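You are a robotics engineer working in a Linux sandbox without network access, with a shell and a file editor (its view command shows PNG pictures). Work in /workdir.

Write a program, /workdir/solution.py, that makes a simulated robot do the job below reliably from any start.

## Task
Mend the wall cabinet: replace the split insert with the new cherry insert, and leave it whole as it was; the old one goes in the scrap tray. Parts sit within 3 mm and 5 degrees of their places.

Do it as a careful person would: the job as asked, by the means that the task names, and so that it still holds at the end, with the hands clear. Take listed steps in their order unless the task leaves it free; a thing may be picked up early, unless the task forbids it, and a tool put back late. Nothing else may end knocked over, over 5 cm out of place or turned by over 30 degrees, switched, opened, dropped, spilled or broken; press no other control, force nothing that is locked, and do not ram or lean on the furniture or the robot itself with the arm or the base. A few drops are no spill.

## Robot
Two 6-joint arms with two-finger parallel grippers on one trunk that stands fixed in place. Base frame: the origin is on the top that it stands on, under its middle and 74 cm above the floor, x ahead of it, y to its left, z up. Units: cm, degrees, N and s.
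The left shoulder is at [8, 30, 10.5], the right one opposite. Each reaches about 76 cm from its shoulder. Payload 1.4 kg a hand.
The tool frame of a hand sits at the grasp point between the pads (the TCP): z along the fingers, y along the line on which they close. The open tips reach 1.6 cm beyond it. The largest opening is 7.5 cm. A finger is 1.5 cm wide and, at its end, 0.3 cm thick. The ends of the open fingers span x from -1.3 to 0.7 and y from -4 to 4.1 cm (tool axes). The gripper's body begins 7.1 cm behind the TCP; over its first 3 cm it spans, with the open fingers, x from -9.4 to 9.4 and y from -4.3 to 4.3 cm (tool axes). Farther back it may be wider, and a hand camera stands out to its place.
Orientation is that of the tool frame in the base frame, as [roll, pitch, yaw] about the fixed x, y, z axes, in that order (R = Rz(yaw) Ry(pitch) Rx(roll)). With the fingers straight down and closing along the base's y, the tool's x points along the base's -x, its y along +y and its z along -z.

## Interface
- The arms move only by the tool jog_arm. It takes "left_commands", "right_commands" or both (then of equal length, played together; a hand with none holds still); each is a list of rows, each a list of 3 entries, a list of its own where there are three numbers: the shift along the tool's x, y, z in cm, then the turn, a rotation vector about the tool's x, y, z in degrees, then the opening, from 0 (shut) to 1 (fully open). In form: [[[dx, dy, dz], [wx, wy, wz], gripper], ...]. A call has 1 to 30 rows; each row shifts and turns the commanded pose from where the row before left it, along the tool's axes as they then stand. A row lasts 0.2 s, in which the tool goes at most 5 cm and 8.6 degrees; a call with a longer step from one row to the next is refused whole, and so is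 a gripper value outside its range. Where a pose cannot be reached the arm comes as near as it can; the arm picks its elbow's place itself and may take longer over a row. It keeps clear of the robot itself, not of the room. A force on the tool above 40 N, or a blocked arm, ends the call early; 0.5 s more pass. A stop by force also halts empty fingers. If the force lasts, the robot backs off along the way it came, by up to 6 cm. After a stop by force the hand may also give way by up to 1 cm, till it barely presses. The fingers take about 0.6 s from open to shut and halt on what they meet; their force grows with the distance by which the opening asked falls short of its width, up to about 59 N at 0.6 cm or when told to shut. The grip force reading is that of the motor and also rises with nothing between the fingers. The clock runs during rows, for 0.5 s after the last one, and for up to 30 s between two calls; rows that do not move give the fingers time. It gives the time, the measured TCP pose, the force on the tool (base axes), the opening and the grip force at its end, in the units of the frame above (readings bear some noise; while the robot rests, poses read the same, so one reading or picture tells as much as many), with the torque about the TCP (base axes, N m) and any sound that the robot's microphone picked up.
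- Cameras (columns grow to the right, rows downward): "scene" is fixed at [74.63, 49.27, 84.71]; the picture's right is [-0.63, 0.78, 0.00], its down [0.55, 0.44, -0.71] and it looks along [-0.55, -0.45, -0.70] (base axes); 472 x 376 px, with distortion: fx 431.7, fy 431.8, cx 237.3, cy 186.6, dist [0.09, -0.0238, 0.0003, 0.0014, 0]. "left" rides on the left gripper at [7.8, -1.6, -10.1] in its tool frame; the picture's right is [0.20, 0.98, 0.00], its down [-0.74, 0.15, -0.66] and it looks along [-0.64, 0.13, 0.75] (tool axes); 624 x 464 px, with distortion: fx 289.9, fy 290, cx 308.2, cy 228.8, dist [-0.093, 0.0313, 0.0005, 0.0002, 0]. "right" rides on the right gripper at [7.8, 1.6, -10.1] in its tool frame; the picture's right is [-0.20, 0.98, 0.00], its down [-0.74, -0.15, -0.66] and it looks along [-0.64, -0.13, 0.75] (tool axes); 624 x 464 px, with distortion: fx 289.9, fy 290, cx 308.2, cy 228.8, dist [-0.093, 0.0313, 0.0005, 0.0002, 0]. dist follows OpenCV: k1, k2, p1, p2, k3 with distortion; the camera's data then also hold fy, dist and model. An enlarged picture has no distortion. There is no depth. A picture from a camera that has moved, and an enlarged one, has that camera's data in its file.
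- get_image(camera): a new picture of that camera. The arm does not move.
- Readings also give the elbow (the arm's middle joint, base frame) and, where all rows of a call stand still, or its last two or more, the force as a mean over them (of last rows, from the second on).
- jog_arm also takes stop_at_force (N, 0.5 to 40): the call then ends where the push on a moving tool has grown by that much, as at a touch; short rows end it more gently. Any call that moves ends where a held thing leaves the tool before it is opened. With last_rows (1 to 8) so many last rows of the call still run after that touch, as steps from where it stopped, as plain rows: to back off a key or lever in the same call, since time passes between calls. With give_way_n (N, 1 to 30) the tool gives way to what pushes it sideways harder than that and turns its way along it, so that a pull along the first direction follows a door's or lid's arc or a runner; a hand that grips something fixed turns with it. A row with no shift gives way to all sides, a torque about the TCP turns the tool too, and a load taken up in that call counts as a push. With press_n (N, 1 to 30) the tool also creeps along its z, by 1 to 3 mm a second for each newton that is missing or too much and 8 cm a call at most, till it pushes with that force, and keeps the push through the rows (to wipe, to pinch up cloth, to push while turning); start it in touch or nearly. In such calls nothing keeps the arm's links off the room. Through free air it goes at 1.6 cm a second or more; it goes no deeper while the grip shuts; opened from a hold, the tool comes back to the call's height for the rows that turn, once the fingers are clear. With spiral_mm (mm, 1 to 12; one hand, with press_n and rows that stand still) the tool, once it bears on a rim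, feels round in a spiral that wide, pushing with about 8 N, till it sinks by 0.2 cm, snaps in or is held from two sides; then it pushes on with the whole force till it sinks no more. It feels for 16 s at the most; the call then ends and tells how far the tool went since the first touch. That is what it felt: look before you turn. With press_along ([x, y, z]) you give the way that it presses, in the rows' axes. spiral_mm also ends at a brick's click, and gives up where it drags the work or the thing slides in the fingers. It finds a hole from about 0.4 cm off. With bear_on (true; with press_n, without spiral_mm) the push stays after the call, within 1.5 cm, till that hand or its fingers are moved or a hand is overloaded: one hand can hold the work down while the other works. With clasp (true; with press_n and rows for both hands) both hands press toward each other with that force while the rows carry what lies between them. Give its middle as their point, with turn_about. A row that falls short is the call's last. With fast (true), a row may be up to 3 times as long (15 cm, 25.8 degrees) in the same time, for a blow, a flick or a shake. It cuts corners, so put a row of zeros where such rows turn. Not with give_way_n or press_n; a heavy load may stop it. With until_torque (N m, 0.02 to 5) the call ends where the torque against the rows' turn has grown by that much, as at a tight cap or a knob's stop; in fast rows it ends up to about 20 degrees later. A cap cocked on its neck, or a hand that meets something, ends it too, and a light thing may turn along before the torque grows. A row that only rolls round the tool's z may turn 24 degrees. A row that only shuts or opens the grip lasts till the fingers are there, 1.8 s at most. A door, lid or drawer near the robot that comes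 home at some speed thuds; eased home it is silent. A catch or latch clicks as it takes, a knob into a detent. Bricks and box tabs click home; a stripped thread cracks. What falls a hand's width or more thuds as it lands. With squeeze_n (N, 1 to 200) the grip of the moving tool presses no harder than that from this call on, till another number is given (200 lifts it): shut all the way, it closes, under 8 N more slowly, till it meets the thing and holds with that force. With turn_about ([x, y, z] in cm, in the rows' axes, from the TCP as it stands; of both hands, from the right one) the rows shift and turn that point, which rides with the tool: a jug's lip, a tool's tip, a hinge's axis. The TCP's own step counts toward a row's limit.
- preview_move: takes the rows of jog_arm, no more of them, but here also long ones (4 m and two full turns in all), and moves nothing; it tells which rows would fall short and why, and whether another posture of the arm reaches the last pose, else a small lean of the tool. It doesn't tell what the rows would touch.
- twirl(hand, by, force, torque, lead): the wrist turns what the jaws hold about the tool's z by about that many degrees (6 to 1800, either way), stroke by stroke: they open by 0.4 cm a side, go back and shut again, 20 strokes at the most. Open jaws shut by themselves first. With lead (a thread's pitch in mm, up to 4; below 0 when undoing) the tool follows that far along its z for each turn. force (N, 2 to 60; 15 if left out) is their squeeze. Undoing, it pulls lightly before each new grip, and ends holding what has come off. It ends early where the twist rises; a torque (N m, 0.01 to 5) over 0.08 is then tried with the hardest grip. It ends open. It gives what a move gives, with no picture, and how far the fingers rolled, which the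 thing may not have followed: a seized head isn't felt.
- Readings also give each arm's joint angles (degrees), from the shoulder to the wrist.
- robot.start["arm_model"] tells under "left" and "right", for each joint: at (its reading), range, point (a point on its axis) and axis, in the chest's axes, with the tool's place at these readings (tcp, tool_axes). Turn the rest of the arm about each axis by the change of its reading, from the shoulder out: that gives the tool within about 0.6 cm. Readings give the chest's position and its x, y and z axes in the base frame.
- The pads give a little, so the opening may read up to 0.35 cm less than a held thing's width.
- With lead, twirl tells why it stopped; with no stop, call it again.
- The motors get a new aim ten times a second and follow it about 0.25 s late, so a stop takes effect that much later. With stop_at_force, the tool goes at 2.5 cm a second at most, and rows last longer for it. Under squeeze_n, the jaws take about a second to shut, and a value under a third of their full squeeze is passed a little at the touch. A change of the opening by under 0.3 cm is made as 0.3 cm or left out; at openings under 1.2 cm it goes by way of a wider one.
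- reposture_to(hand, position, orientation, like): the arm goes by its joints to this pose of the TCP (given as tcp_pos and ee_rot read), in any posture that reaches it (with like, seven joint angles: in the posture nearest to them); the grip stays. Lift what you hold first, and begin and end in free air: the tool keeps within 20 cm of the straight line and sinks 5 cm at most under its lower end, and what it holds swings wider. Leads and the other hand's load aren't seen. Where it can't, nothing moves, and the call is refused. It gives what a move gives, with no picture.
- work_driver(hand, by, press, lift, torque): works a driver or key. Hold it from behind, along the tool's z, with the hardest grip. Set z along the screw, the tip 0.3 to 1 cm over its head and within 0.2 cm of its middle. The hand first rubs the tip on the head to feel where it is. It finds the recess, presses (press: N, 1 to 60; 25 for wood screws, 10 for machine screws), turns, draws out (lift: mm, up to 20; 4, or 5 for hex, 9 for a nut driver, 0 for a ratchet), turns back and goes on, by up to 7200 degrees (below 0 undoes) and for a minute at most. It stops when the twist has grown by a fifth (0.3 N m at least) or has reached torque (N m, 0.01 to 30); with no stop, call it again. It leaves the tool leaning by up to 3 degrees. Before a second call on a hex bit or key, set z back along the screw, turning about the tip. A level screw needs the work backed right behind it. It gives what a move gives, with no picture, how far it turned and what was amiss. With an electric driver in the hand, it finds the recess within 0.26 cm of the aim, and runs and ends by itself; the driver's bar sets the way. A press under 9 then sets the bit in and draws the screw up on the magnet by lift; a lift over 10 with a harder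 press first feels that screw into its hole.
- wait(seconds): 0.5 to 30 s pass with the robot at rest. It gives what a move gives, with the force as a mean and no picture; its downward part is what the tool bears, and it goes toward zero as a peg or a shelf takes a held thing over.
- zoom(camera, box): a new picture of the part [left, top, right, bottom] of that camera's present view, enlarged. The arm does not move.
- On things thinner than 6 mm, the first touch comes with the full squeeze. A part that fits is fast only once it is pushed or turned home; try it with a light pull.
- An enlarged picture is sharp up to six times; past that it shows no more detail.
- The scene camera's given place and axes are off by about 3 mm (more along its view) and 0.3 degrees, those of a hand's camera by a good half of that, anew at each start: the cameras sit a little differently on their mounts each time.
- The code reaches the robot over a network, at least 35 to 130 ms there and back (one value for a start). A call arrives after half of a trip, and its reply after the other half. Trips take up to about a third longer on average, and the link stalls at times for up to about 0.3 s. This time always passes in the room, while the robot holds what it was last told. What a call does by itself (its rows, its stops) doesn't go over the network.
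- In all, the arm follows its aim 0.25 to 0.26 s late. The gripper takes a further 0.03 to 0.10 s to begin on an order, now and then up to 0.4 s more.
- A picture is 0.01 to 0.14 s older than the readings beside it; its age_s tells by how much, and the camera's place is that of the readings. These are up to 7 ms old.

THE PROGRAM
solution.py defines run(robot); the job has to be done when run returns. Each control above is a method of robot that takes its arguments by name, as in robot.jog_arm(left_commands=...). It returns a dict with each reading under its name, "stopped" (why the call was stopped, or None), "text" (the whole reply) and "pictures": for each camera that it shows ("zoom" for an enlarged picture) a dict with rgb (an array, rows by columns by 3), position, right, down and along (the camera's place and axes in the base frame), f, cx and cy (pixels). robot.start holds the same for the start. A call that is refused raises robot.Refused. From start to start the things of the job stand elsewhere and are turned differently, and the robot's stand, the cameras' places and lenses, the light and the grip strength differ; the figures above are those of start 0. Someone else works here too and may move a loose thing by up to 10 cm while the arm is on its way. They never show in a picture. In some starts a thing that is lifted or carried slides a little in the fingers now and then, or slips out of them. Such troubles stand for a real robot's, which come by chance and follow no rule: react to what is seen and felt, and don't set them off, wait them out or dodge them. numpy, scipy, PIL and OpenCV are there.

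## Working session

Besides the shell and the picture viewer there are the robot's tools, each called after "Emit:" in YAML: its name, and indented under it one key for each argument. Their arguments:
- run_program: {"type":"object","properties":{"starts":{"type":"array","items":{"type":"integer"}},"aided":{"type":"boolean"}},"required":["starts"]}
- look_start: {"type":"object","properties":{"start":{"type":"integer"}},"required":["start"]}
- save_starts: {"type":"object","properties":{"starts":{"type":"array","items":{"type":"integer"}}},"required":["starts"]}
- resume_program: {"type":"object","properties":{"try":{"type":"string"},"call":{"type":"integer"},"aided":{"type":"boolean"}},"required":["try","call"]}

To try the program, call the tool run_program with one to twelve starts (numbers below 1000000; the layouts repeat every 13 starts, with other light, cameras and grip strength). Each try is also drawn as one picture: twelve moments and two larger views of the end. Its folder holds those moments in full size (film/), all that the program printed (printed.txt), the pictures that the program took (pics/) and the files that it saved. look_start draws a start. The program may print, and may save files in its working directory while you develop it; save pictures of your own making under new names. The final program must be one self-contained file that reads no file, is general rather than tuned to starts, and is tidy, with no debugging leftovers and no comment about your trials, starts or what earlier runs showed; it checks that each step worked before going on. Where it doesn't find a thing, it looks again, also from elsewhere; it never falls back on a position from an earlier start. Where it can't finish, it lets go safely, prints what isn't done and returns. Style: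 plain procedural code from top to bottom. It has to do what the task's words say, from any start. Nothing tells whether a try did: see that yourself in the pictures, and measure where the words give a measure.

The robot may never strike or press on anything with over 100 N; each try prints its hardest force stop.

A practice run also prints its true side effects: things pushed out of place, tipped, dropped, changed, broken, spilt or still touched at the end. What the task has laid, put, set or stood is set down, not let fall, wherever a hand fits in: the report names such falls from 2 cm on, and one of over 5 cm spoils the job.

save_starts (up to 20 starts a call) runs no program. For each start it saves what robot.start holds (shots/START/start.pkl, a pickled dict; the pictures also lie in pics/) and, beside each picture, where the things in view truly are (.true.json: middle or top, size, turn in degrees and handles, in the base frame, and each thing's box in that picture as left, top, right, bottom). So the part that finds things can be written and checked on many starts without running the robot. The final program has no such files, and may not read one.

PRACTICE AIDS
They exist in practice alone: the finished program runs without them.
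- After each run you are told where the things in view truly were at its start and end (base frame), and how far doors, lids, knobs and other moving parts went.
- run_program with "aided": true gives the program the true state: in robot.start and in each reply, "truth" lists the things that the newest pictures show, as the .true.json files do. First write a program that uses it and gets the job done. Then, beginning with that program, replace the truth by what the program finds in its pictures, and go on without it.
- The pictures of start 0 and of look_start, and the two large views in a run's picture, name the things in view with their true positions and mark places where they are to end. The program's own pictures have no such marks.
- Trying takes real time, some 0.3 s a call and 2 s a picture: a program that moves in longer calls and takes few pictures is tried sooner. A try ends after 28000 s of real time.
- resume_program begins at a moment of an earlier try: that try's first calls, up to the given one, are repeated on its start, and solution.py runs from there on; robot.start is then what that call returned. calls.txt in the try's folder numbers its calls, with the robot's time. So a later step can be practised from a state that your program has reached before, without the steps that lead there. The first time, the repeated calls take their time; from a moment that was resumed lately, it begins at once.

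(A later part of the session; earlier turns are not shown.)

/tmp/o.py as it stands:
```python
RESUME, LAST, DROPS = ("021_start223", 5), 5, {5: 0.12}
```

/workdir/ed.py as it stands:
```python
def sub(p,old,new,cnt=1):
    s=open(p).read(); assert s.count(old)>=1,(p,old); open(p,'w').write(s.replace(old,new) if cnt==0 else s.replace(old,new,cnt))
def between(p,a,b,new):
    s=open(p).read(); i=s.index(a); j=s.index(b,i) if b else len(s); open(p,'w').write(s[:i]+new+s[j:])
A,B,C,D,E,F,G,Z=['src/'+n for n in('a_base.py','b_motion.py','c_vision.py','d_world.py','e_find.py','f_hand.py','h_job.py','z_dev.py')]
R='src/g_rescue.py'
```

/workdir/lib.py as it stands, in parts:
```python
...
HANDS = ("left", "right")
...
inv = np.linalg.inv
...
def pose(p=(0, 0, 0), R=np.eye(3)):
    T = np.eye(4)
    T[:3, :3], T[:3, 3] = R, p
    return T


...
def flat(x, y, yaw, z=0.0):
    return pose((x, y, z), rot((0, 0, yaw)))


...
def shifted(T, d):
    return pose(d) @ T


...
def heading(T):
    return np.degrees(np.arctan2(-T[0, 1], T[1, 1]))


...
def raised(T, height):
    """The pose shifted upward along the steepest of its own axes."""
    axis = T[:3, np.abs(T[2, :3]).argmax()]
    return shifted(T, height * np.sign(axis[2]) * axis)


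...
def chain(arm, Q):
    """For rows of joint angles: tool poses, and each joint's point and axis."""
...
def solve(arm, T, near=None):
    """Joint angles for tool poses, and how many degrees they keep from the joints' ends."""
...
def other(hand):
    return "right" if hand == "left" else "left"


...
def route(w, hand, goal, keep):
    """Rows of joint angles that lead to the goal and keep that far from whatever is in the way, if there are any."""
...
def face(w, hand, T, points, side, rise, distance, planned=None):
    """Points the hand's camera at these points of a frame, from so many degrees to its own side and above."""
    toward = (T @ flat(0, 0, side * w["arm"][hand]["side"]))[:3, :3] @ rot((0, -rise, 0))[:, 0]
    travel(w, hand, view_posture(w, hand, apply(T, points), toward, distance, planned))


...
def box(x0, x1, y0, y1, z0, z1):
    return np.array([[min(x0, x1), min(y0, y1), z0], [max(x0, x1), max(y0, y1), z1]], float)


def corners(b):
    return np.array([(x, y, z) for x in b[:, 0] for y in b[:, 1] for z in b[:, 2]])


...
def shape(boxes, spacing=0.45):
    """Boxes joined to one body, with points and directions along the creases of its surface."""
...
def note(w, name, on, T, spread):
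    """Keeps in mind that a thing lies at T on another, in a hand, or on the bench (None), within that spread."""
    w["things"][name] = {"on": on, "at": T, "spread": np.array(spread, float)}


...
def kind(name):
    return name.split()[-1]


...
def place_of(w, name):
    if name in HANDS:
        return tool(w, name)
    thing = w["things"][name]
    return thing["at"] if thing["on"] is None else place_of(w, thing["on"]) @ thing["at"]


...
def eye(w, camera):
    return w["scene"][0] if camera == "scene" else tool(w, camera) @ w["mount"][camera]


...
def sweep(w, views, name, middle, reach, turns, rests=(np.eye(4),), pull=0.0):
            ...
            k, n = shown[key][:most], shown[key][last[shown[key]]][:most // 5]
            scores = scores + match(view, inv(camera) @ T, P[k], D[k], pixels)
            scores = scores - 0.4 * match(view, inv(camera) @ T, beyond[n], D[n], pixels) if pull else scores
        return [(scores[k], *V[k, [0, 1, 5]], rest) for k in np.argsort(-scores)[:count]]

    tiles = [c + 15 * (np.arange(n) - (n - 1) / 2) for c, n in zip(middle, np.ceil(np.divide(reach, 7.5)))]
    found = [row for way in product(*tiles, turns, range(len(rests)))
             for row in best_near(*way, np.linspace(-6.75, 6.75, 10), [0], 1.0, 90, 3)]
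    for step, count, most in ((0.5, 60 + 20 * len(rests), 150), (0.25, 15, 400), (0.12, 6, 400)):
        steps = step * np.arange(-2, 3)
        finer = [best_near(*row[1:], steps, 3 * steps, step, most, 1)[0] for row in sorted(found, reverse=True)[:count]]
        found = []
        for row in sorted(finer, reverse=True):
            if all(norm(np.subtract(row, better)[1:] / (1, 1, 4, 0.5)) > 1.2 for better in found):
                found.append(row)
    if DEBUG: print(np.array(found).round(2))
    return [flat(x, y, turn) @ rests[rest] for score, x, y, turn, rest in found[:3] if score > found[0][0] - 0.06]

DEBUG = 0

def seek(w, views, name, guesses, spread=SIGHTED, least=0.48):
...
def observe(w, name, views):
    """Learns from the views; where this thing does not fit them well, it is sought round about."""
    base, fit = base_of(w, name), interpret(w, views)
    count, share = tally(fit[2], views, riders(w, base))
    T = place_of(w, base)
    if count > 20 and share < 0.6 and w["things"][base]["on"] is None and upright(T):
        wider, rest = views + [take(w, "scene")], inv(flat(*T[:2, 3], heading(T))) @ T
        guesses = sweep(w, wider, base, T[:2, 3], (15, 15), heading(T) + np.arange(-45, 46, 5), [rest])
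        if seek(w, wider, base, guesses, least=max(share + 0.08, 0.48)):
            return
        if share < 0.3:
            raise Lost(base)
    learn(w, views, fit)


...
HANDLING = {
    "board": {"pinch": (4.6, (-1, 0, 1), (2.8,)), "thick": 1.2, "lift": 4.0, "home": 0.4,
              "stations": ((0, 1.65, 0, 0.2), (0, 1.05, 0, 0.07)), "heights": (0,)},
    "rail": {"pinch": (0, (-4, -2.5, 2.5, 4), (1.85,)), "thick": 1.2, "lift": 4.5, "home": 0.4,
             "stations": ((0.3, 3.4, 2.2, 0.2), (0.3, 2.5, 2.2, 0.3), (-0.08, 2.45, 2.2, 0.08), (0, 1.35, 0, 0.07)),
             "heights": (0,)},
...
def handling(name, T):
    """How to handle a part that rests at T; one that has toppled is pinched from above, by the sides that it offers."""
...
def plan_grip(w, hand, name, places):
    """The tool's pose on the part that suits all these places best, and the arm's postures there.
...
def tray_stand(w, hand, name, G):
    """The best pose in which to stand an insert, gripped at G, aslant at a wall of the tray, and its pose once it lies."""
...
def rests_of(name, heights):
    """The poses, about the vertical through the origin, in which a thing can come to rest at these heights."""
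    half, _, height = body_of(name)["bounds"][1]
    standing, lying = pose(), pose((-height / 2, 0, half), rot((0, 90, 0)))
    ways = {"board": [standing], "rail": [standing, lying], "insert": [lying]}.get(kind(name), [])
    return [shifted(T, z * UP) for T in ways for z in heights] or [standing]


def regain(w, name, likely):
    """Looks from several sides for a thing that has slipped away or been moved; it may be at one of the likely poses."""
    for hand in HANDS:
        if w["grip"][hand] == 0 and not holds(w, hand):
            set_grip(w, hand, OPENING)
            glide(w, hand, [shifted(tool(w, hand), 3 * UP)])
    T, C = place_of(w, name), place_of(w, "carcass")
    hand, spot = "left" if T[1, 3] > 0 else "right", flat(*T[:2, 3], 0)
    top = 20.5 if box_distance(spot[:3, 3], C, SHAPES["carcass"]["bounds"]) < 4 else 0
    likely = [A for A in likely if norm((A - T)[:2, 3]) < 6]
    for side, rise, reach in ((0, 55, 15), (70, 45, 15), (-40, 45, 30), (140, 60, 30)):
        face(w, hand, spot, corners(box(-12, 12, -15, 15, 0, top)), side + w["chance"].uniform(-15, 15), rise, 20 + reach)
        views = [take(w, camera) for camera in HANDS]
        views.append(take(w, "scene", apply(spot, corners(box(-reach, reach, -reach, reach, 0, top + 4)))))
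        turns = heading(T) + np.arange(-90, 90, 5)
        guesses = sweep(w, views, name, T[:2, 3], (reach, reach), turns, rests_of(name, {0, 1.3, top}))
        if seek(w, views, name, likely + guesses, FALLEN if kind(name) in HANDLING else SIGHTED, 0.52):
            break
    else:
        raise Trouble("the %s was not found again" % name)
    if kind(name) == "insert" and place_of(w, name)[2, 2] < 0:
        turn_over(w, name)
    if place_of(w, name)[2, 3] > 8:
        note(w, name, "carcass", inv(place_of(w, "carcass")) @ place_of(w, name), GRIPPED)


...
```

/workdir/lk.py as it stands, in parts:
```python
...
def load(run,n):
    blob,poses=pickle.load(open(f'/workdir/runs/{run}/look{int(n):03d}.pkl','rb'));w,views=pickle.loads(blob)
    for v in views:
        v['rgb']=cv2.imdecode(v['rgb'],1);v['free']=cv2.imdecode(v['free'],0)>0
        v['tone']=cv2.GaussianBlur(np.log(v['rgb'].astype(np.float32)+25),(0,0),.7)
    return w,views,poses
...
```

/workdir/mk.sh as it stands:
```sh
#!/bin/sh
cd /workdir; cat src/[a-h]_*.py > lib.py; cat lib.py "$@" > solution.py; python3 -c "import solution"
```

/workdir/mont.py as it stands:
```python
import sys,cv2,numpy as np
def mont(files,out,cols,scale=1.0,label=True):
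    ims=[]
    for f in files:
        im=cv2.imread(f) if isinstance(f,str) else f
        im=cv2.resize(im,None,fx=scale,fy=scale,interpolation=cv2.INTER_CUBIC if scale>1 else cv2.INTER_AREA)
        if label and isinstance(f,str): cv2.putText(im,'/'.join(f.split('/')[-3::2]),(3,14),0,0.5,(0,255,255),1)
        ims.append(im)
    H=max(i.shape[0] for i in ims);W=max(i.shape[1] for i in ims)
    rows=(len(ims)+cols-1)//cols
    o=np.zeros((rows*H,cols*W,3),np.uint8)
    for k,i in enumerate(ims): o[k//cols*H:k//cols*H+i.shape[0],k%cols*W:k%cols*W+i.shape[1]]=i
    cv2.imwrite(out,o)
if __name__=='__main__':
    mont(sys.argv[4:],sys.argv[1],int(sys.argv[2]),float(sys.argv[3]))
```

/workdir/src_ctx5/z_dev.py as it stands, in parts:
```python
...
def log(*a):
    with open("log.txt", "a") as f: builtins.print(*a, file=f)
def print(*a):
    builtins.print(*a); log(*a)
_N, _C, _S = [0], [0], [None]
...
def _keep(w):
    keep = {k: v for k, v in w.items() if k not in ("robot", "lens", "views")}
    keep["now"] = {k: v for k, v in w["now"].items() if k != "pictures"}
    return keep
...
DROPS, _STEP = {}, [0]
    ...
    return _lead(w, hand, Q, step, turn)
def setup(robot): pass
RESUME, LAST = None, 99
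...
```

```bash
cd /workdir && cat > /tmp/t.py <<'EOF'
import sys; sys.path.insert(0,'/workdir')
import lib as S,lk,numpy as np,cv2
from mont import mont
w,views,poses=lk.load('022_start223',37)
ims=[]
for v in views:
    cam=poses[v['camera']]
    K=np.array([[v['f'],0,v['c'][0]],[0,v['f'],v['c'][1]],[0,0,1]])
    H=K@S.inv(cam)[:3][:,[1,0,3]]@S.pose()[:3,:3]@np.array([[1,0,-80],[0,1,-10],[0,0,1.]])
    m=cv2.warpPerspective(w['bare'].astype(np.uint8),H,v['rgb'].shape[1::-1],flags=cv2.INTER_NEAREST)
    im=v['rgb'][:,:,::-1].copy(); im[m==0]=im[m==0]*0.6+np.array([0,0,90])
    ims.append(cv2.resize(im,None,fx=520/im.shape[1],fy=520/im.shape[1]))
mont(ims,'/workdir/v/m.png',3)
EOF
python3 /tmp/t.py
```

```text
(no output)
```

View /workdir/v/m.png

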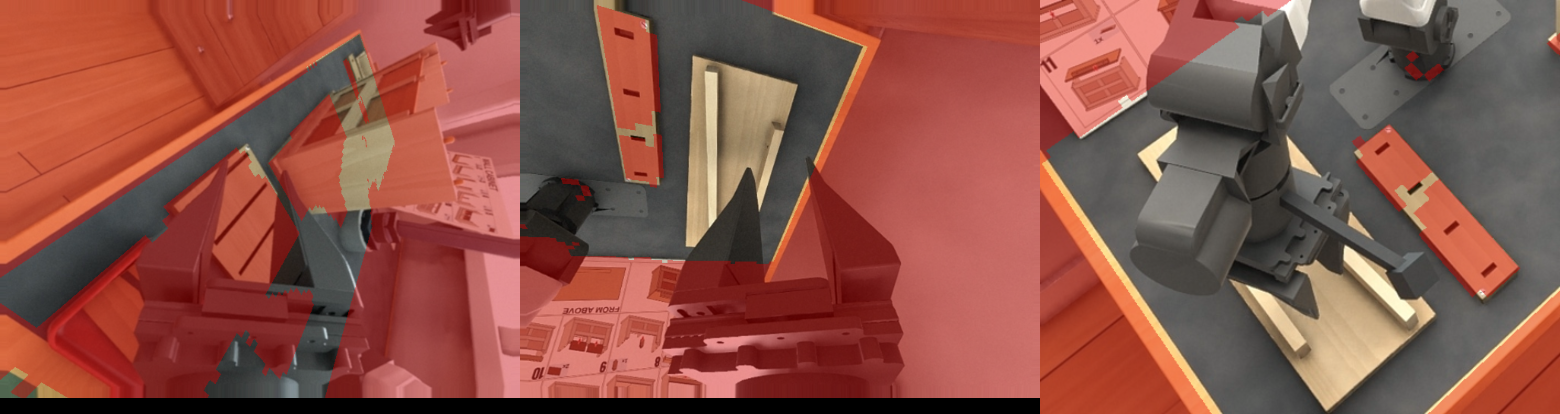

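```bash
cd /workdir && cat > /tmp/e.py <<'EOF'
from ed import *
sub(E, '''    for step, count, most in ((0.5, 60 + 20 * len(rests), 150), (0.25, 15, 400), (0.12, 6, 400)):''',
       '''    for step, count, most in ((0.5, 60 + 20 * len(rests), 150), (0.25, 25, 400), (0.12, 8, 400)):''')
sub(E, '''    if DEBUG: print(np.array(found).round(2))
    return [flat(x, y, turn) @ rests[rest] for score, x, y, turn, rest in found[:3] if score > found[0][0] - 0.06]

DEBUG = 0
''', '''    count, worse = (5, 0.2) if pull else (3, 0.06)
    return [flat(x, y, turn) @ rests[rest] for score, x, y, turn, rest in found[:count] if score > found[0][0] - worse]

''')
sub(E, "heading(T) + np.arange(-45, 46, 5), [rest])", "heading(T) + np.arange(-45, 46, 5), [rest], 0.005)")
sub(R, '''        face(w, hand, spot, corners(box(-12, 12, -15, 15, 0, top)), side + w["chance"].uniform(-15, 15), rise, 20 + reach)
''', '''        face(w, hand, spot, area, side + w["chance"].uniform(-15, 15), rise, 22 + reach)
''')
sub(R, '''    likely = [A for A in likely''', '''    area = np.mgrid[-10:10:3j, -12:12:3j, 0:top:2j].reshape(3, -1).T
    likely = [A for A in likely''')
sub(R, "rests_of(name, {0, 1.3, top}))", "rests_of(name, {0, 1.3, top}), 0.01)")
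sub(Z, '''def setup(robot): pass''', '''_sweep2, _K = sweep, [0]
def sweep(w, views, name, *a):
    if len(a) > 4:
        _K[0] += 1
        slim = [{k: v for k, v in view.items() if type(k) is str and k != "tone"} for view in views]
        for v in slim: v["rgb"] = cv2.imencode(".jpg", v["rgb"], [1, 97])[1]; v["free"] = cv2.imencode(".png", v["free"].astype(np.uint8))[1]
        poses = {n: place_of(w, n) for n in w["things"]}; poses.update({c: eye(w, c) for c in ("scene", *HANDS)})
        pickle.dump((pickle.dumps((dict(_keep(w), args=(name, *a), truth=dict(_T)), slim)), poses), open("look%03d.pkl" % (500 + _K[0]), "wb"))
        log("   SWEEP L%d c%d" % (500 + _K[0], _C[0]), name, "truth", [v for k, v in _T.items() if kind(name) in k])
    return _sweep2(w, views, name, *a)
_T, _call2 = {}, call
def call(w, name, **args):
    r = _call2(w, name, **args)
    for t in r.get("truth") or []:
        if isinstance(t, dict): _T[t.get("name", "?")] = {k: v for k, v in t.items() if "box" not in k}
    return r
PLANS = {}
def setup(robot):
    import os
    DROPS.update(PLANS.get(int(os.getcwd().split("start")[-1]), {}))''')
EOF
python3 /tmp/e.py && echo 'PLANS = {300: {3: 0.6, 6: 0.3}, 301: {1: 0.7, 4: 0.4}, 302: {2: 0.5}}' > /tmp/o.py && ./mk.sh src/z_dev.py /tmp/o.py && ls shots/0 shots/0/pics 2>/dev/null | head; python3 - <<'EOF'
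import json,glob
f=sorted(glob.glob('/workdir/shots/0/**/*scene*.true.json',recursive=True))[0]
d=json.load(open(f)); print(type(d)); print(json.dumps(d)[:900])
EOF
```

```text
shots/0:
pics
start.pkl

shots/0/pics:
000_left.json
000_left.png
000_left.true.json
000_right.json
000_right.png
<class 'dict'>
{"time_s": 0.0, "things": [{"name": "wall cabinet carcass", "centre": [18.6, -2.9, 10.7], "size": [32.0, 12.0, 21.3], "yaw": 97.0, "tilt": 0, "foot_top_z": [0.0, 21.3], "box": [144, 143, 282, 242]}, {"name": "long rail", "centre": [23.2, -2.4, 2.2], "size": [29.2, 1.2, 3.0], "yaw": 97.0, "tilt": 0, "foot_top_z": [0.7, 3.7], "box": [157, 192, 245, 238]}, {"name": "long rail", "centre": [23.2, -2.4, 19.6], "size": [29.2, 1.2, 3.0], "yaw": 97.0, "tilt": 180, "foot_top_z": [18.1, 21.1], "box": [148, 145, 255, 196]}, {"name": "tenoned rail", "centre": [23.2, -2.4, 10.9], "size": [24.7, 1.2, 2.8], "yaw": 97.0, "tilt": 0, "foot_top_z": [9.5, 12.3], "box": [162, 171, 244, 218]}, {"name": "long stile", "centre": [24.8, -15.5, 10.9], "size": [2.8, 1.2, 16.6], "yaw": -83.0, "tilt": 0, "foot_top_z": [2.6, 19.2], "box": [149, 150, 166, 196]}, {"name": "short muntin", "centre": [23.2, -2.4, 6.6], "siz
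```

```bash
cd /workdir && cat > /tmp/e.py <<'EOF'
from ed import *
between(Z, '    for t in r.get("truth") or []:', '    return r\nPLANS', '''    tr = r.get("truth") or []
    tr = tr.get("things", []) if isinstance(tr, dict) else tr
    for t in tr:
        if "centre" in t and not (t["name"] == "long rail" and abs(t["centre"][2] - 2.2) < 0.06 and t["tilt"] < 2):
            _T[t["name"]] = (t["name"][:12], *t["centre"], t.get("yaw"), t.get("tilt"))
''')
sub(Z, '''[v for k, v in _T.items() if kind(name) in k])''', '''[v for k, v in _T.items() if {"rail": "long rail"}.get(name, kind(name)) in k])''')
EOF
python3 /tmp/e.py && ./mk.sh src/z_dev.py /tmp/o.py && python3 -c "
import json
d=json.load(open('/workdir/shots/0/pics/000_scene.true.json'));print([t['name'] for t in d['things']])"
```

```text
['wall cabinet carcass', 'long rail', 'long rail', 'tenoned rail', 'long stile', 'short muntin', 'long stile', 'short muntin', 'cherry insert', 'cherry insert', 'cherry insert', 'cherry insert', 'cabinet top board', 'split insert', 'scrap tray', 'scrap tray']
```

Emit:
run_program:
  starts: [300,301,302,303]
  aided: true

```text
start 300: the program ran to its end; ended at 410 s after 141 calls; force stops 0; side effects: wc insert split on the floor; wc insert split was dropped, not set down; picture: runs/023_start300/film.png
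truly, at the start (base frame, cm): wall cabinet carcass middle [16.2, -1.0, 10.7], turned 83.0 degrees; long rail middle [20.8, -1.6, 2.2], turned 83.0 degrees; long rail middle [20.8, -1.6, 19.6], turned 83.0 degrees; tenoned rail middle [20.8, -1.6, 10.9], turned 83.0 degrees; long stile middle [19.2, -14.7, 10.9], turned -97.0 degrees; short muntin middle [20.8, -1.6, 6.6], turned 83.0 degrees; short muntin middle [20.8, -1.6, 15.2], turned 83.0 degrees; cherry insert middle [20.0, -8.1, 6.5], turned 83.0 degrees; cherry insert middle [20.0, -8.1, 15.1], turned 83.0 degrees; cherry insert middle [29.0, 27.2, 3.7], turned 90.0 degrees; cabinet top board middle [16.2, -1.0, 22.4], turned 83.0 degrees; split insert middle [21.6, 4.9, 15.1], turned 83.0 degrees; scrap tray top [21.7, 41.5, 0.4], turned 90.0 degrees; scrap tray middle [21.7, 41.5, 1.1], turned 90.0 degrees; cotton rag middle [57.0, -68.5, 14.3], its own corners [[69.4, -55.6, 14.1], [45.3, -55.8, 14.2], [44.8, -81.3, 14.1], [69.5, -81.4, 14.2]], 96% lying open
truly, at the end (base frame, cm): wall cabinet carcass middle [16.2, -1.1, 10.7], turned 83.0 degrees; long rail middle [20.8, -1.7, 2.2], turned 83.0 degrees; long rail middle [15.8, -49.4, 2.7], turned -1.0 degrees; tenoned rail middle [20.8, -1.7, 10.9], turned 83.0 degrees; long stile middle [19.2, -14.8, 10.9], turned -96.0 degrees; short muntin middle [20.8, -1.7, 6.6], turned 83.0 degrees; long stile middle [22.4, 11.4, 10.9], turned 80.0 degrees; short muntin middle [20.7, -1.7, 15.2], turned 84.0 degrees; cherry insert middle [20.0, -8.2, 6.5], turned 83.0 degrees; cherry insert middle [21.5, 4.8, 6.5], turned 83.0 degrees; cherry insert middle [20.0, -8.2, 15.1], turned 84.0 degrees; cherry insert middle [29.0, 27.2, 3.7], turned 90.0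 degrees; shelf unit middle [16.4, 5.6, 5.8], turned 83.0 degrees; cabinet top board middle [15.8, -50.8, 1.9], turned 0.0 degrees; split insert middle [75.1, 61.8, -73.8], turned 86.0 degrees; scrap tray top [22.2, 41.9, 0.4], turned 89.0 degrees
   INJECT drop left insert [32.92 30.37 13.28 -4.65 11.17 43.02] c115
   SOUND c116 heard thud, thud, thud, thud
Trying again: the left insert is not where it was.
Trying again: the fingers missed the left insert.
Trying again: the right hand finds no grip on the left insert.
Trying again: the right hand finds no grip on the left insert.
Trying again: the right hand finds no grip on the left insert.
Trying again: the right hand finds no grip on the left insert.
Trying again: the right hand finds no grip on the left insert.
Trying again: the right hand finds no grip on the left insert.
Trying again: the right hand finds no grip on the left insert.
FAILED lay the split insert in the tray ^^^^^^^^^^^^^^^^^^^^^^^^^^^^^^^^^^
              lambda: in_tray(w, name))
              ^^^^^^^^^^^^^^^^^^^^^^^^^
  File "solution.py", line 1768, in move_part
    raise Trouble("the %s could not be brought to its place" % name)
<run_path>.Trouble: the left insert could not be brought to its place

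start 301: the program ran to its end; ended at 535 s after 202 calls; force stops 0; side effects: wc insert3 on the floor; picture: runs/023_start301/film.png
truly, at the start (base frame, cm): wall cabinet carcass middle [20.1, -3.5, 10.7], turned 92.0 degrees; long rail middle [24.7, -3.4, 2.2], turned 92.0 degrees; long rail middle [24.7, -3.4, 19.6], turned 92.0 degrees; tenoned rail middle [24.7, -3.4, 10.9], turned 92.0 degrees; long stile middle [25.1, -16.6, 10.9], turned -88.0 degrees; short muntin middle [24.7, -3.4, 6.6], turned 92.0 degrees; long stile middle [24.3, 9.8, 10.9], turned 92.0 degrees; short muntin middle [24.7, -3.4, 15.2], turned 92.0 degrees; cherry insert middle [24.9, -9.9, 6.5], turned 92.0 degrees; cherry insert middle [24.5, 3.2, 6.5], turned 92.0 degrees; cherry insert middle [24.9, -9.9, 15.1], turned 92.0 degrees; cherry insert middle [29.0, 22.2, 3.7], turned 90.0 degrees; cabinet top board middle [20.1, -3.5, 22.4], turned 92.0 degrees; split insert middle [24.5, 3.2, 15.1], turned 92.0 degrees; scrap tray top [21.7, 36.5, 0.4], turned 90.0 degrees; scrap tray middle [21.7, 36.5, 1.1], turned 90.0 degrees
truly, at the end (base frame, cm): wall cabinet carcass middle [20.1, -3.7, 10.7], turned 92.0 degrees; long rail middle [24.7, -3.5, 2.2], turned 92.0 degrees; long rail middle [15.5, -53.9, 2.7], turned -1.0 degrees; tenoned rail middle [24.7, -3.5, 10.9], turned 92.0 degrees; long stile middle [25.1, -16.7, 10.9], turned -88.0 degrees; short muntin middle [24.7, -3.5, 6.6], turned 92.0 degrees; long stile middle [24.2, 9.7, 10.9], turned 91.0 degrees; short muntin middle [24.6, -3.6, 15.2], turned 92.0 degrees; cherry insert middle [24.9, -10.1, 6.5], turned 92.0 degrees; cherry insert middle [24.4, 3.0, 6.5], turned 92.0 degrees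; cherry insert middle [24.8, -10.1, 15.1], turned 92.0 degrees; cherry insert middle [79.5, 60.7, -73.8], turned -145.0 degrees; shelf unit middle [19.2, 3.0, 5.8], turned 92.0 degrees; cabinet top board middle [15.4, -55.5, 1.9], turned -1.0 degrees; split insert middle [22.4, 36.2, 0.6], turned 175.0 degrees; scrap tray top [21.6, 36.8, 0.4], turned 90.0 degrees
   INJECT drop board [ 30.48 -60.35  22.91  -9.86 -25.43 -90.54] c55
Trying again: the board is not where it was.
   INJECT drop new insert [28.88 17.18 11.81  3.91  1.65  2.84] c177
   SOUND c178 heard thud, thud, thud
Trying again: the new insert is not where it was.
Trying again: the new insert is not where it was.
Trying again: the right hand finds no grip on the new insert.
Trying again: the right hand finds no grip on the new insert.
Trying again: the right hand finds no grip on the new insert.
Trying again: the right hand finds no grip on the new insert.
Trying again: the right hand finds no grip on the new insert.
Trying again: the right hand finds no grip on the new insert.
Trying again: the right hand finds no grip on the new insert.
FAILED fit the new insert             ^^^^^^^^^^^^^^^^^^^^^^^^^^^^^^^^^^^^^^^^^^^^^^^^^^^^^^^^^^^^^^^^^^^^^^^^^^^^^^^^^^^^^^^^^^^^^^^^^^^^^^^
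  File "solution.py", line 1768, in move_part
    raise Trouble("the %s could not be brought to its place" % name)
<run_path>.Trouble: the new insert could not be brought to its place

start 302: the program ran to its end; ended at 513 s after 218 calls; force stops 0; side effects: wc rail high on the floor; picture: runs/023_start302/film.png
truly, at the start (base frame, cm): wall cabinet carcass middle [17.7, -3.8, 10.7], turned 81.0 degrees; long rail middle [22.2, -4.5, 2.2], turned 81.0 degrees; long rail middle [22.2, -4.5, 19.6], turned 81.0 degrees; tenoned rail middle [22.2, -4.5, 10.9], turned 81.0 degrees; long stile middle [20.2, -17.6, 10.9], turned -99.0 degrees; short muntin middle [22.2, -4.5, 6.6], turned 81.0 degrees; long stile middle [24.2, 8.5, 10.9], turned 81.0 degrees; short muntin middle [22.2, -4.5, 15.2], turned 81.0 degrees; cherry insert middle [21.2, -11.0, 6.5], turned 81.0 degrees; cherry insert middle [23.2, 2.0, 6.5], turned 81.0 degrees; cherry insert middle [21.2, -11.0, 15.1], turned 81.0 degrees; cherry insert middle [29.0, 27.2, 3.7], turned 90.0 degrees; cabinet top board middle [17.7, -3.8, 22.4], turned 81.0 degrees; split insert middle [23.2, 2.0, 15.1], turned 81.0 degrees; scrap tray top [21.7, 41.5, 0.4], turned 90.0 degrees; scrap tray middle [21.7, 41.5, 1.1], turned 90.0 degrees
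truly, at the end (base frame, cm): wall cabinet carcass middle [17.7, -4.0, 10.7], turned 81.0 degrees; long rail middle [22.2, -4.7, 2.2], turned 81.0 degrees; tenoned rail middle [22.2, -4.7, 10.9], turned 81.0 degrees; long stile middle [20.1, -17.7, 10.9], turned -100.0 degrees; short muntin middle [22.2, -4.7, 6.6], turned 81.0 degrees; long stile middle [24.3, 8.4, 10.9], turned 81.0 degrees; short muntin middle [22.2, -4.7, 15.2], turned 81.0 degrees; cherry insert middle [21.2, -11.2, 6.5], turned 81.0 degrees; cherry insert middle [23.3, 1.8, 6.5], turned 81.0 degrees; cherry insert middle [21.2, -11.1, 15.1], turned 81.0 degrees; cherry insert middle [23.3, 1.6, 15.1], turned 81.0 degrees; shelf unit middle [18.1, 2.7, 5.8], turned 81.0 degrees; cabinet top board middle [15.1, -48.6, 1.9], turned 0.0 degrees; split insert middle [22.4, 41.6, 0.6], turned 175.0 degrees; scrap tray top [21.9, 42.1, 0.4], turned 90.0 degrees
   INJECT drop rail [ 30.24 -34.12  12.52 -12.09   4.71 -37.5 ] c76
   SOUND c77 heard thud, thud, thud
Trying again: the rail is not where it was.
Trying again: the left hand finds no grip on the rail.
Trying again: the left hand finds no grip on the rail.
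Trying again: the left hand finds no grip on the rail.
Trying again: the left hand finds no grip on the rail.
Trying again: the left hand finds no grip on the rail.
Trying again: the left hand finds no grip on the rail.
Trying again: the left hand finds no grip on the rail.
Trying again: the left hand finds no grip on the rail.
Trying again: the left hand finds no grip on the rail.
FAILED put back the top rail 25)
              ^^^^^^^^^^^^^^^^^^^^^^^^^^^^^^^^^^^^^^^^^^^^^^^^^^^^^^^^^^^^^^^^^^^^^^^^^^^^^^^^^^^^^^^^^^^^^^^^^^^^^^^
  File "solution.py", line 1768, in move_part
    raise Trouble("the %s could not be brought to its place" % name)
<run_path>.Trouble: the rail could not be brought to its place

start 303: the program ran to its end; ended at 614 s after 324 calls; force stops 0; side effects: none; picture: runs/023_start303/film.png
truly, at the start (base frame, cm): wall cabinet carcass middle [17.6, -2.0, 10.7], turned 86.0 degrees; long rail middle [22.2, -2.4, 2.2], turned 86.0 degrees; long rail middle [22.2, -2.4, 19.6], turned 86.0 degrees; tenoned rail middle [22.2, -2.4, 10.9], turned 86.0 degrees; long stile middle [21.3, -15.5, 10.9], turned -94.0 degrees; short muntin middle [22.2, -2.4, 6.6], turned 86.0 degrees; long stile middle [23.1, 10.8, 10.9], turned 86.0 degrees; short muntin middle [22.2, -2.4, 15.2], turned 86.0 degrees; cherry insert middle [21.7, -8.9, 6.5], turned 86.0 degrees; cherry insert middle [22.7, 4.2, 6.5], turned 86.0 degrees; cherry insert middle [21.7, -8.9, 15.1], turned 86.0 degrees; cherry insert middle [34.0, 27.2, 3.7], turned 90.0 degrees; cabinet top board middle [17.6, -2.0, 22.4], turned 86.0 degrees; split insert middle [22.7, 4.2, 15.1], turned 86.0 degrees; scrap tray top [26.7, 41.5, 0.4], turned 90.0 degrees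; scrap tray middle [26.7, 41.5, 1.1], turned 90.0 degrees
truly, at the end (base frame, cm): wall cabinet carcass middle [17.6, -2.1, 10.7], turned 86.0 degrees; long rail middle [22.2, -2.4, 2.2], turned 86.0 degrees; long rail middle [22.2, -2.4, 19.6], turned 86.0 degrees; tenoned rail middle [22.2, -2.5, 10.9], turned 86.0 degrees; long stile middle [21.2, -15.6, 10.9], turned -94.0 degrees; short muntin middle [22.2, -2.5, 6.6], turned 86.0 degrees; long stile middle [23.1, 10.7, 10.9], turned 85.0 degrees; short muntin middle [22.2, -2.4, 15.2], turned 86.0 degrees; cherry insert middle [21.7, -9.0, 6.5], turned 86.0 degrees; cherry insert middle [22.6, 4.1, 6.5], turned 86.0 degrees; cherry insert middle [21.7, -9.0, 15.1], turned 86.0 degrees; cherry insert middle [22.6, 4.1, 15.1], turned 86.0 degrees; cabinet top board middle [17.6, -2.1, 22.4], turned 86.0 degrees; split insert middle [26.8, 40.6, 0.6], turned 180.0 degrees; scrap tray top [26.7, 41.5, 0.4], turned 90.0 degrees; scrap tray middle [26.7, 41.5, 1.1], turned 90.0 degrees
DONE
```

```bash
cd /workdir && for s in 300 301 302; do echo "--- $s"; grep -A7 INJECT runs/023_start$s/log.txt | grep -v plan_grip | cut -c1-230; done; grep -c . runs/023_start300/calls.txt; sed -n 114,118p runs/023_start300/calls.txt | cut -c1-200
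```

```text
--- 300
   INJECT drop left insert [32.92 30.37 13.28 -4.65 11.17 43.02] c115
   SOUND c116 heard thud, thud, thud, thud
Trying again: the left insert is not where it was.
   SWEEP L501 c124 left insert truth [('cherry inser', 29.0, 27.2, 3.7, 90.0, 0), ('split insert', 75.1, 61.8, -73.8, 86.0, 90)]
   sweep [[27.2, 40.7, 0.2, -2.0, 0.0], [28.6, 26.9, 0.2, 93.0, 0.0], [28.1, 26.8, 0.2, 85.5, 0.0], [29.0, 27.4, 0.2, 98.0, 0.0]]
 L021 t363 c124 0.1s L840/0.75(0.1,0.3) R1300/0.72(0.0,0.1) S1024/0.78 | car877/0.71 lin286/0.60 rin79/0.71 rac875/0.80 tra506/0.74 nin226/0.85
   seek ('left insert', True, array([27.15, 40.5 ,  0.21, -0.21, 90.76, -0.26]))
   regain ('left insert', array([ 34.05,  40.5 ,   0.12,  -0.26, -89.24,   0.21]), 'c124')
--- 301
   INJECT drop board [ 30.48 -60.35  22.91  -9.86 -25.43 -90.54] c55
Trying again: the board is not where it was.
   SWEEP L501 c64 board truth [('cabinet top ', 24.0, -62.0, 1.9, 0.0, 0)]
   sweep [[24.6, -62.5, 0.0, -89.3, 1.0]]
 L013 t191 c64 0.1s L1028/0.68(0.0,0.1) R237/0.92(0.4,0.3) S412/0.82 | car588/0.65 boa726/0.84 rai170/0.73 rac14/0.75 nin21/0.48
   seek ('board', True, array([ 24.58, -62.54,  -0.06,  -0.05,  -0.19, -89.03]))
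   regain ('board', array([ 24.58, -62.54,  -0.06,  -0.05,  -0.19, -89.03]), 'c64')
--
   INJECT drop new insert [28.88 17.18 11.81  3.91  1.65  2.84] c177
   SOUND c178 heard thud, thud, thud
Trying again: the new insert is not where it was.
   SWEEP L502 c186 new insert truth [('cherry inser', 79.5, 60.7, -73.8, -145.0, 90), ('split insert', 22.4, 36.2, 0.6, 175.0, 90)]
   sweep [[28.4, 22.0, 0.2, 93.0, 0.0], [28.0, 28.9, 0.2, -85.2, 0.0], [24.7, 22.5, 1.5, 0.5, 0.0], [28.2, 21.5, 0.2, -87.2, 0.0], [28.4, 28.5, 1.5, -85.6, 0.0]]
 L031 t442 c186 0.1s L907/0.55(0.1,0.1) R1222/0.78(0.1,0.1) S964/0.82 | car1130/0.72 lin124/0.81 rin43/0.94 rac685/0.71 tra563/0.72 nin217/0.55
   seek ('new insert', True, array([29.83, 21.91,  0.01, -0.84, 14.03,  0.78]))
   regain ('new insert', array([29.83, 21.91,  0.01, -0.84, 14.03,  0.78]), 'c186')
--- 302
   INJECT drop rail [ 30.24 -34.12  12.52 -12.09   4.71 -37.5 ] c76
   SOUND c77 heard thud, thud, thud
Trying again: the rail is not where it was.
   SWEEP L502 c85 rail truth [('long rail', 53.5, -38.2, -73.4, 177.0, 90)]
   sweep [[15.5, -33.5, 0.6, -89.6, 0.0], [20.2, -33.5, 0.6, -89.7, 0.0], [25.0, -33.5, 0.6, -90.5, 0.0], [19.9, -33.5, 1.9, -90.4, 0.0], [24.8, -33.6, 1.9, -91.4, 0.0]]
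 L015 t270 c85 0.1s L1126/0.69(0.1,0.1) R469/0.82(0.1,0.2) S1157/0.77 | car1299/0.75 boa308/0.93 rai396/0.53 lin56/0.55 rin60/0.84 rac79/0.67 tra76/0.81 nin42/0.84
   seek ('rail', True, array([ 15.65, -33.73,   1.09,  70.23,  70.56, -68.68]))
   regain ('rail', array([ 15.65, -33.73,   1.09,  70.23,  70.56, -68.68]), 'c85')
141
114 327.8 s zoom
115 340.5 s jog_arm
116 343.3 s jog_arm
117 344.6 s jog_arm
118 345.9 s jog_arm
```

```bash
cd /workdir && python3 lk.py 023_start300 501 023_start302 501 && echo ok
```

```text
ok
```

View /workdir/v/m.png

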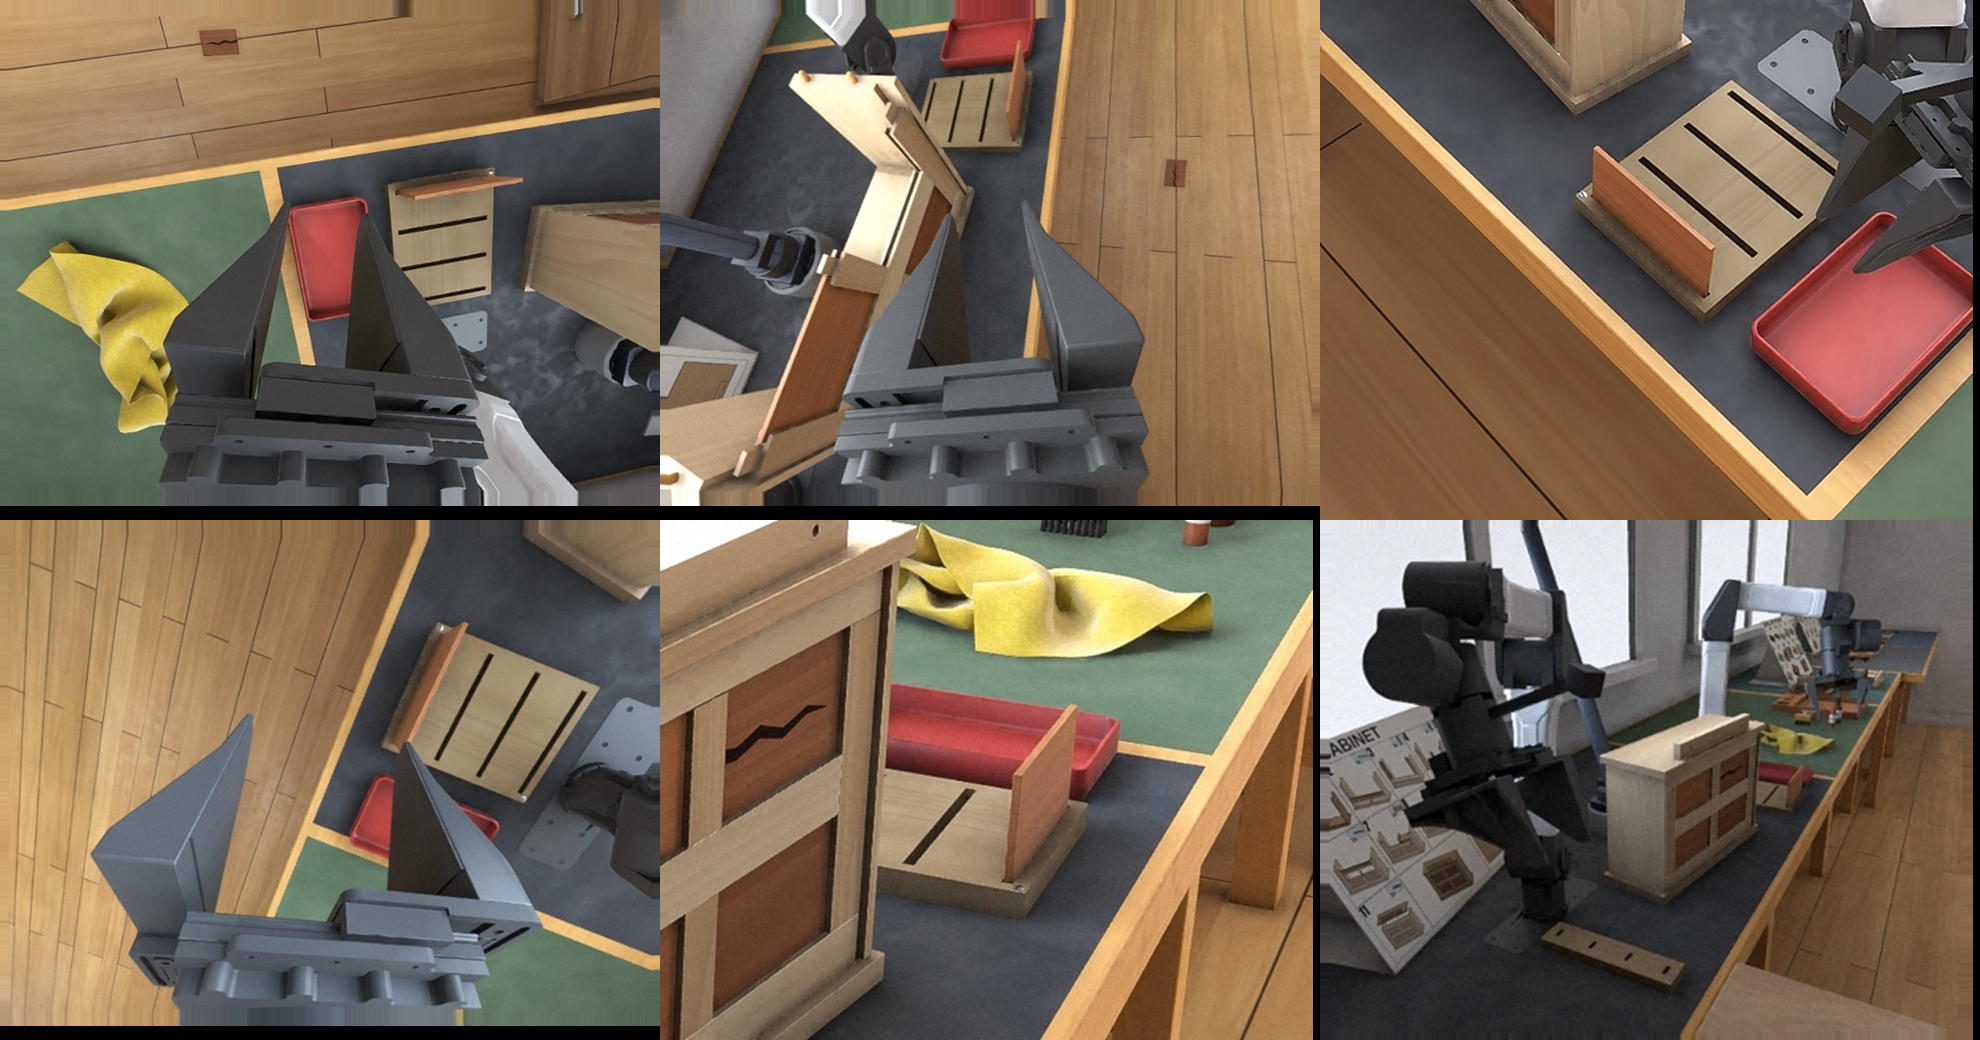

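```bash
cd /workdir && grep -l "left the tool" runs/*/log.txt runs/*/printed.txt 2>/dev/null; for f in $(grep -l "left the tool" runs/*/log.txt); do echo $f; grep -B4 -A1 "left the tool" $f | cut -c1-170; done | head -40; echo; grep -h "hold " runs/02[013]*/log.txt | awk '{gsub(/[\[\]]/," "); n=($2=="new"||$2=="left")?1:0; y=$(4+n); z=$(5+n); r=$(6+n); if (y*y+z*z>0.06 || r*r>4) print}' | cut -c1-90 | head -20; grep -n "SWEEP" runs/023*/log.txt | cut -c1-80
```

```text
runs/021_start221/log.txt
runs/009_start0/printed.txt
runs/021_start221/printed.txt
runs/021_start221/log.txt
   plan_grip ('board', array([4.6, 0. , 2.8]), 48, array([29., 17., 24., 24.]))
 L010 t162 c41 0.1s L1118/0.71(0.2,0.3) R172/0.76(0.2,0.5) S760/0.87 | car778/0.80 boa754/0.72 rai92/0.96 rac115/0.88 nin57/0.74
 L011 t175 c52 0.0s L1315/0.70(0.1,0.1) R101/0.90(0.1,0.1) S910/0.87 | car983/0.78 boa692/0.75 rai286/0.70 rac82/0.93 nin41/0.68
   hold board [-0.   -0.02 -0.06 -0.05 -0.54 -0.24] gap 1.16
   STOP c55 stopped in row 5 (right hand): the held thing left the tool; the commanded pose is now the measured one
   SOUND c55 heard thud

   hold board   0.26 -0.18 -0.22  0.32 -0.24  0.04  gap 1.17
   hold rail  -0.02  0.41 -0.17  3.02 -0.7   0.18  gap 1.18
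   hold left insert  -0.46 -0.05 -0.27 -0.31  0.35  0.73  gap 0.33
   hold left insert  -0.15  0.46  0.34 -2.89  0.07 -0.03  gap 0.35
   hold rail   0.03 -0.06 -0.45 -3.52  0.22  0.23  gap 1.16
   hold left insert  -0.04 -0.   -0.36 -1.89  0.18  0.26  gap 0.32
   hold board   0.16 -0.02 -0.97  1.    0.53 -0.04  gap 1.16
   hold board  -0.15  0.31  0.08  0.23  0.61  0.07  gap 1.18
   hold board   0.39  0.22  0.11  0.22 -0.05 -0.14  gap 1.17
   hold left insert   0.07 -0.18  0.17 -0.12  0.82 -0.17  gap 0.34
   hold new insert   0.11 -0.24 -0.21 -2.44  0.08 -0.28  gap 0.34
   hold new insert   0.01 -0.02  0.4   3.08  0.8   0.26  gap 0.34
   hold board   0.02  0.1  -0.44  0.8   0.5   0.03  gap 1.18
   hold rail   0.02  0.1  -0.37  2.83 -0.47  0.09  gap 1.18
   hold rail   0.04  0.25 -0.    0.08  0.12  0.09  gap 1.17
   hold left insert   0.05 -0.25 -0.27 -0.21  0.33 -0.42  gap 0.33
   hold new insert   0.01  0.23 -1.24  0.68  0.1  -0.24  gap 0.33
   hold left insert   0.09 -0.13 -0.41  1.93 -0.07  0.07  gap 0.32
   hold board   0.38  0.27 -0.13  0.44  0.28 -0.05  gap 1.18
runs/023_start300/log.txt:65:   SWEEP L501 c124 left insert truth [('cherry inse
runs/023_start301/log.txt:38:   SWEEP L501 c64 board truth [('cabinet top ', 24.
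runs/023_start301/log.txt:94:   SWEEP L502 c186 new insert truth [('cherry inser
runs/023_start301/log.txt:101:   SWEEP L503 c193 new insert truth [('cherry inse
runs/023_start301/log.txt:105:   SWEEP L504 c199 new insert truth [('cherry inse
runs/023_start302/log.txt:19:   SWEEP L501 c29 rack truth []
runs/023_start302/log.txt:50:   SWEEP L502 c85 rail truth [('long rail', 53.5, -
runs/023_start302/log.txt:68:   SWEEP L503 c114 tray truth [('scrap tray', 21.7,
```

```bash
cd /workdir && grep -B3 -A2 "left the tool" runs/009_start0/printed.txt | cut -c1-200; grep -A4 "SWEEP L501\|SWEEP L503" runs/023_start302/log.txt | cut -c1-200; cat > t_path.py <<'EOF'
"""carry paths: for checkpoints, plan the loaded travels and print the load's track"""
import sys,pickle,numpy as np,lib as S
np.set_printoptions(precision=0,suppress=True,linewidth=220)
def tracks(run):
    out=[]
    def cp(n):
        w=pickle.load(open(f'runs/{run}/cp_{n}.pkl','rb'))[0]; return w
    ws={n:cp(n) for n in range(1,8)}
    def setq(w,hand,T):
        q=S.solve(w['arm'][hand],T)[0][0]; j=np.zeros(7); j[S.JOINTS]=q; w['now']=dict(w['now']); w['now'][hand+'_joint angles']=j; w['now'][hand+'_finger_gap']=1.2
        F=S.chain(w['ideal'][hand],q)[0][0]; w['now'][hand+'_tcp_pos']=F[:3,3]; w['now'][hand+'_ee_rot']=S.Rotation.from_matrix(F[:3,:3]).as_euler('xyz',degrees=True)
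    for n,name,role in ((1,'board','porter'),(2,'rail','porter'),(3,'left insert','fitter'),(4,'new insert','fitter'),(5,'rail','porter'),(6,'board','porter')):
        w,after=cp(n),ws[n+1]; hand=w[role]; mate=S.other(hand)
        for k in list(w['now']):
            if k.startswith(mate) and n!=3: w['now'][k]=after['now'][k]
        A=S.place_of(w,name); B=S.place_of(after,name)
        G=S.plan_grip(w,hand,name,[A])[0]
        if n==3: B=S.tray_stand(w,hand,name,G)[0]
        G=S.plan_grip(w,hand,name,[A,B])[0]
        A=S.raised(A,S.handling(name,A)['lift']); B=S.shifted(B,(S.HANDLING[S.kind(name)]['lift']+.9 if n>3 else 4.2)*S.UP)
        S.note(w,name,hand,S.inv(G),S.GRIPPED); setq(w,hand,A@G)
        goal=S.solve(w['arm'][hand],B@G)[0][0]
        yield w,hand,name,goal,G
if __name__=='__main__':
  for run in sys.argv[1:]:
    print(run)
    for w,hand,name,goal,G in tracks(run):
        for keep in (3,2.5,2,1.6,1.2):
            Q=S.route(w,hand,goal,keep)
            if Q is not None: break
        P=(S.chain(w['arm'][hand],Q)[0]@S.inv(G))[:,:3,3]
        k=np.linspace(0,len(Q)-1,7).astype(int)
        print(name[:8].ljust(8),keep,len(Q),' '.join('%d,%d,%d'%tuple(p.round()) for p in P[k]),'max x %.0f'%P[:,0].max())
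    b=w['bare']; print('front edge', [int(np.flatnonzero(b[:,80+y]).max(initial=0))-10 for y in range(-60,61,10)])
EOF
./mk.sh; python3 t_path.py 023_start303 021_start223 021_start228
```

```text
   lift c78 right tcp [ 4.8   0.07 21.47] lag [ 0.21  0.02 -0.32] [ 0.32  0.27 -0.14] F [0.8, 0.4, -1.8] gap 1.18 q [ 50.  -2.  89.  68.  64. -43.]
   lift c80 right tcp [ 4.81  0.   22.52] lag [ 0.13 -0.12 -0.27] [-0.04  0.46  0.07] F [0.1, -1.2, -1.7] gap 1.18 q [ 50.  -1.  86.  71.  64. -43.]
   lift c82 right tcp [ 4.79  0.09 23.65] lag [ 0.01 -0.11 -0.29] [-0.08  0.43  0.06] F [-0.5, -0.5, -2.3] gap 1.18 q [ 50.  -1.  82.  73.  64. -43.]
   STOP c83 stopped in row 2 (right hand): the held thing left the tool; the commanded pose is now the measured one
   lift c83 right tcp [ 4.8   0.05 24.48] lag [0. 0. 0.] [0. 0. 0.] F [-0.9, -1.1, -0.9] gap 0.0 q [ 50.  -0.  80.  74.  64. -43.]
look011 t=165 c86 3.3s | r car:284/0.68 rai:73/0.15 old:24/0.47 sou:16/0.56 d[-0.  -0.   0.1 -0.  -0.   0.2] | l car:634/0.68 boa:72/0.74 rai:186/0.17 old:52/0.03 sou:33/0.04 d[ 0.  -0.   0.   0.  -0.
   SWEEP L501 c29 rack truth []
   sweep [[21.3, 28.0, -0.0, -0.6, 1.0], [26.3, 27.9, -0.0, 0.2, 1.0]]
 L007 t122 c29 0.0s L630/0.64(0.2,0.2) S1908/0.72 | car710/0.82 boa297/0.68 rai69/0.97 rac719/0.58 tra409/0.51
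   seek ('rack', True, array([21.42, 27.78, -0.  ,  0.  ,  0.  , -0.09]))
 L008 t122 c29 0.0s L657/0.69(0.1,0.1) S1310/0.77 | car449/0.86 boa156/0.57 rai49/0.98 rac589/0.62 tra320/0.64 nin166/0.86
--
   SWEEP L503 c114 tray truth [('scrap tray', 21.7, 41.5, 1.1, 90.0, 0)]
   sweep [[22.0, 42.2, -0.0, 89.3, 1.0], [25.4, 53.0, -0.0, 95.8, 1.0], [25.7, 51.9, -0.0, 100.5, 1.0], [24.8, 57.3, -0.0, 98.9, 1.0], [27.7, 42.0, -0.0, 89.2, 1.0]]
   seek ('tray', False, array([21.7 , 42.35, -0.  , -0.  , -0.  , 90.05]))
 L019 t350 c114 0.0s L503/0.66(0.1,0.3) S1007/0.76 | car417/0.80 lin94/0.70 rac270/0.66 tra189/0.57 nin172/0.62
   tray_stand [-2.9  -0.    0.5   2.44 34.94 -7.75]
023_start303Traceback (most recent call last):
  File "/workdir/t_path.py", line 27, in <module>
    for w,hand,name,goal,G in tracks(run):
                              ~~~~~~^^^^^
  File "/workdir/t_path.py", line 15, in tracks
    if k.startswith(mate) and n!=3: w['now'][k]=after['now'][k]
                                                ~~~~~~~~~~~~^^^
KeyError: "left joints allow a turn about the tool's z of"
```

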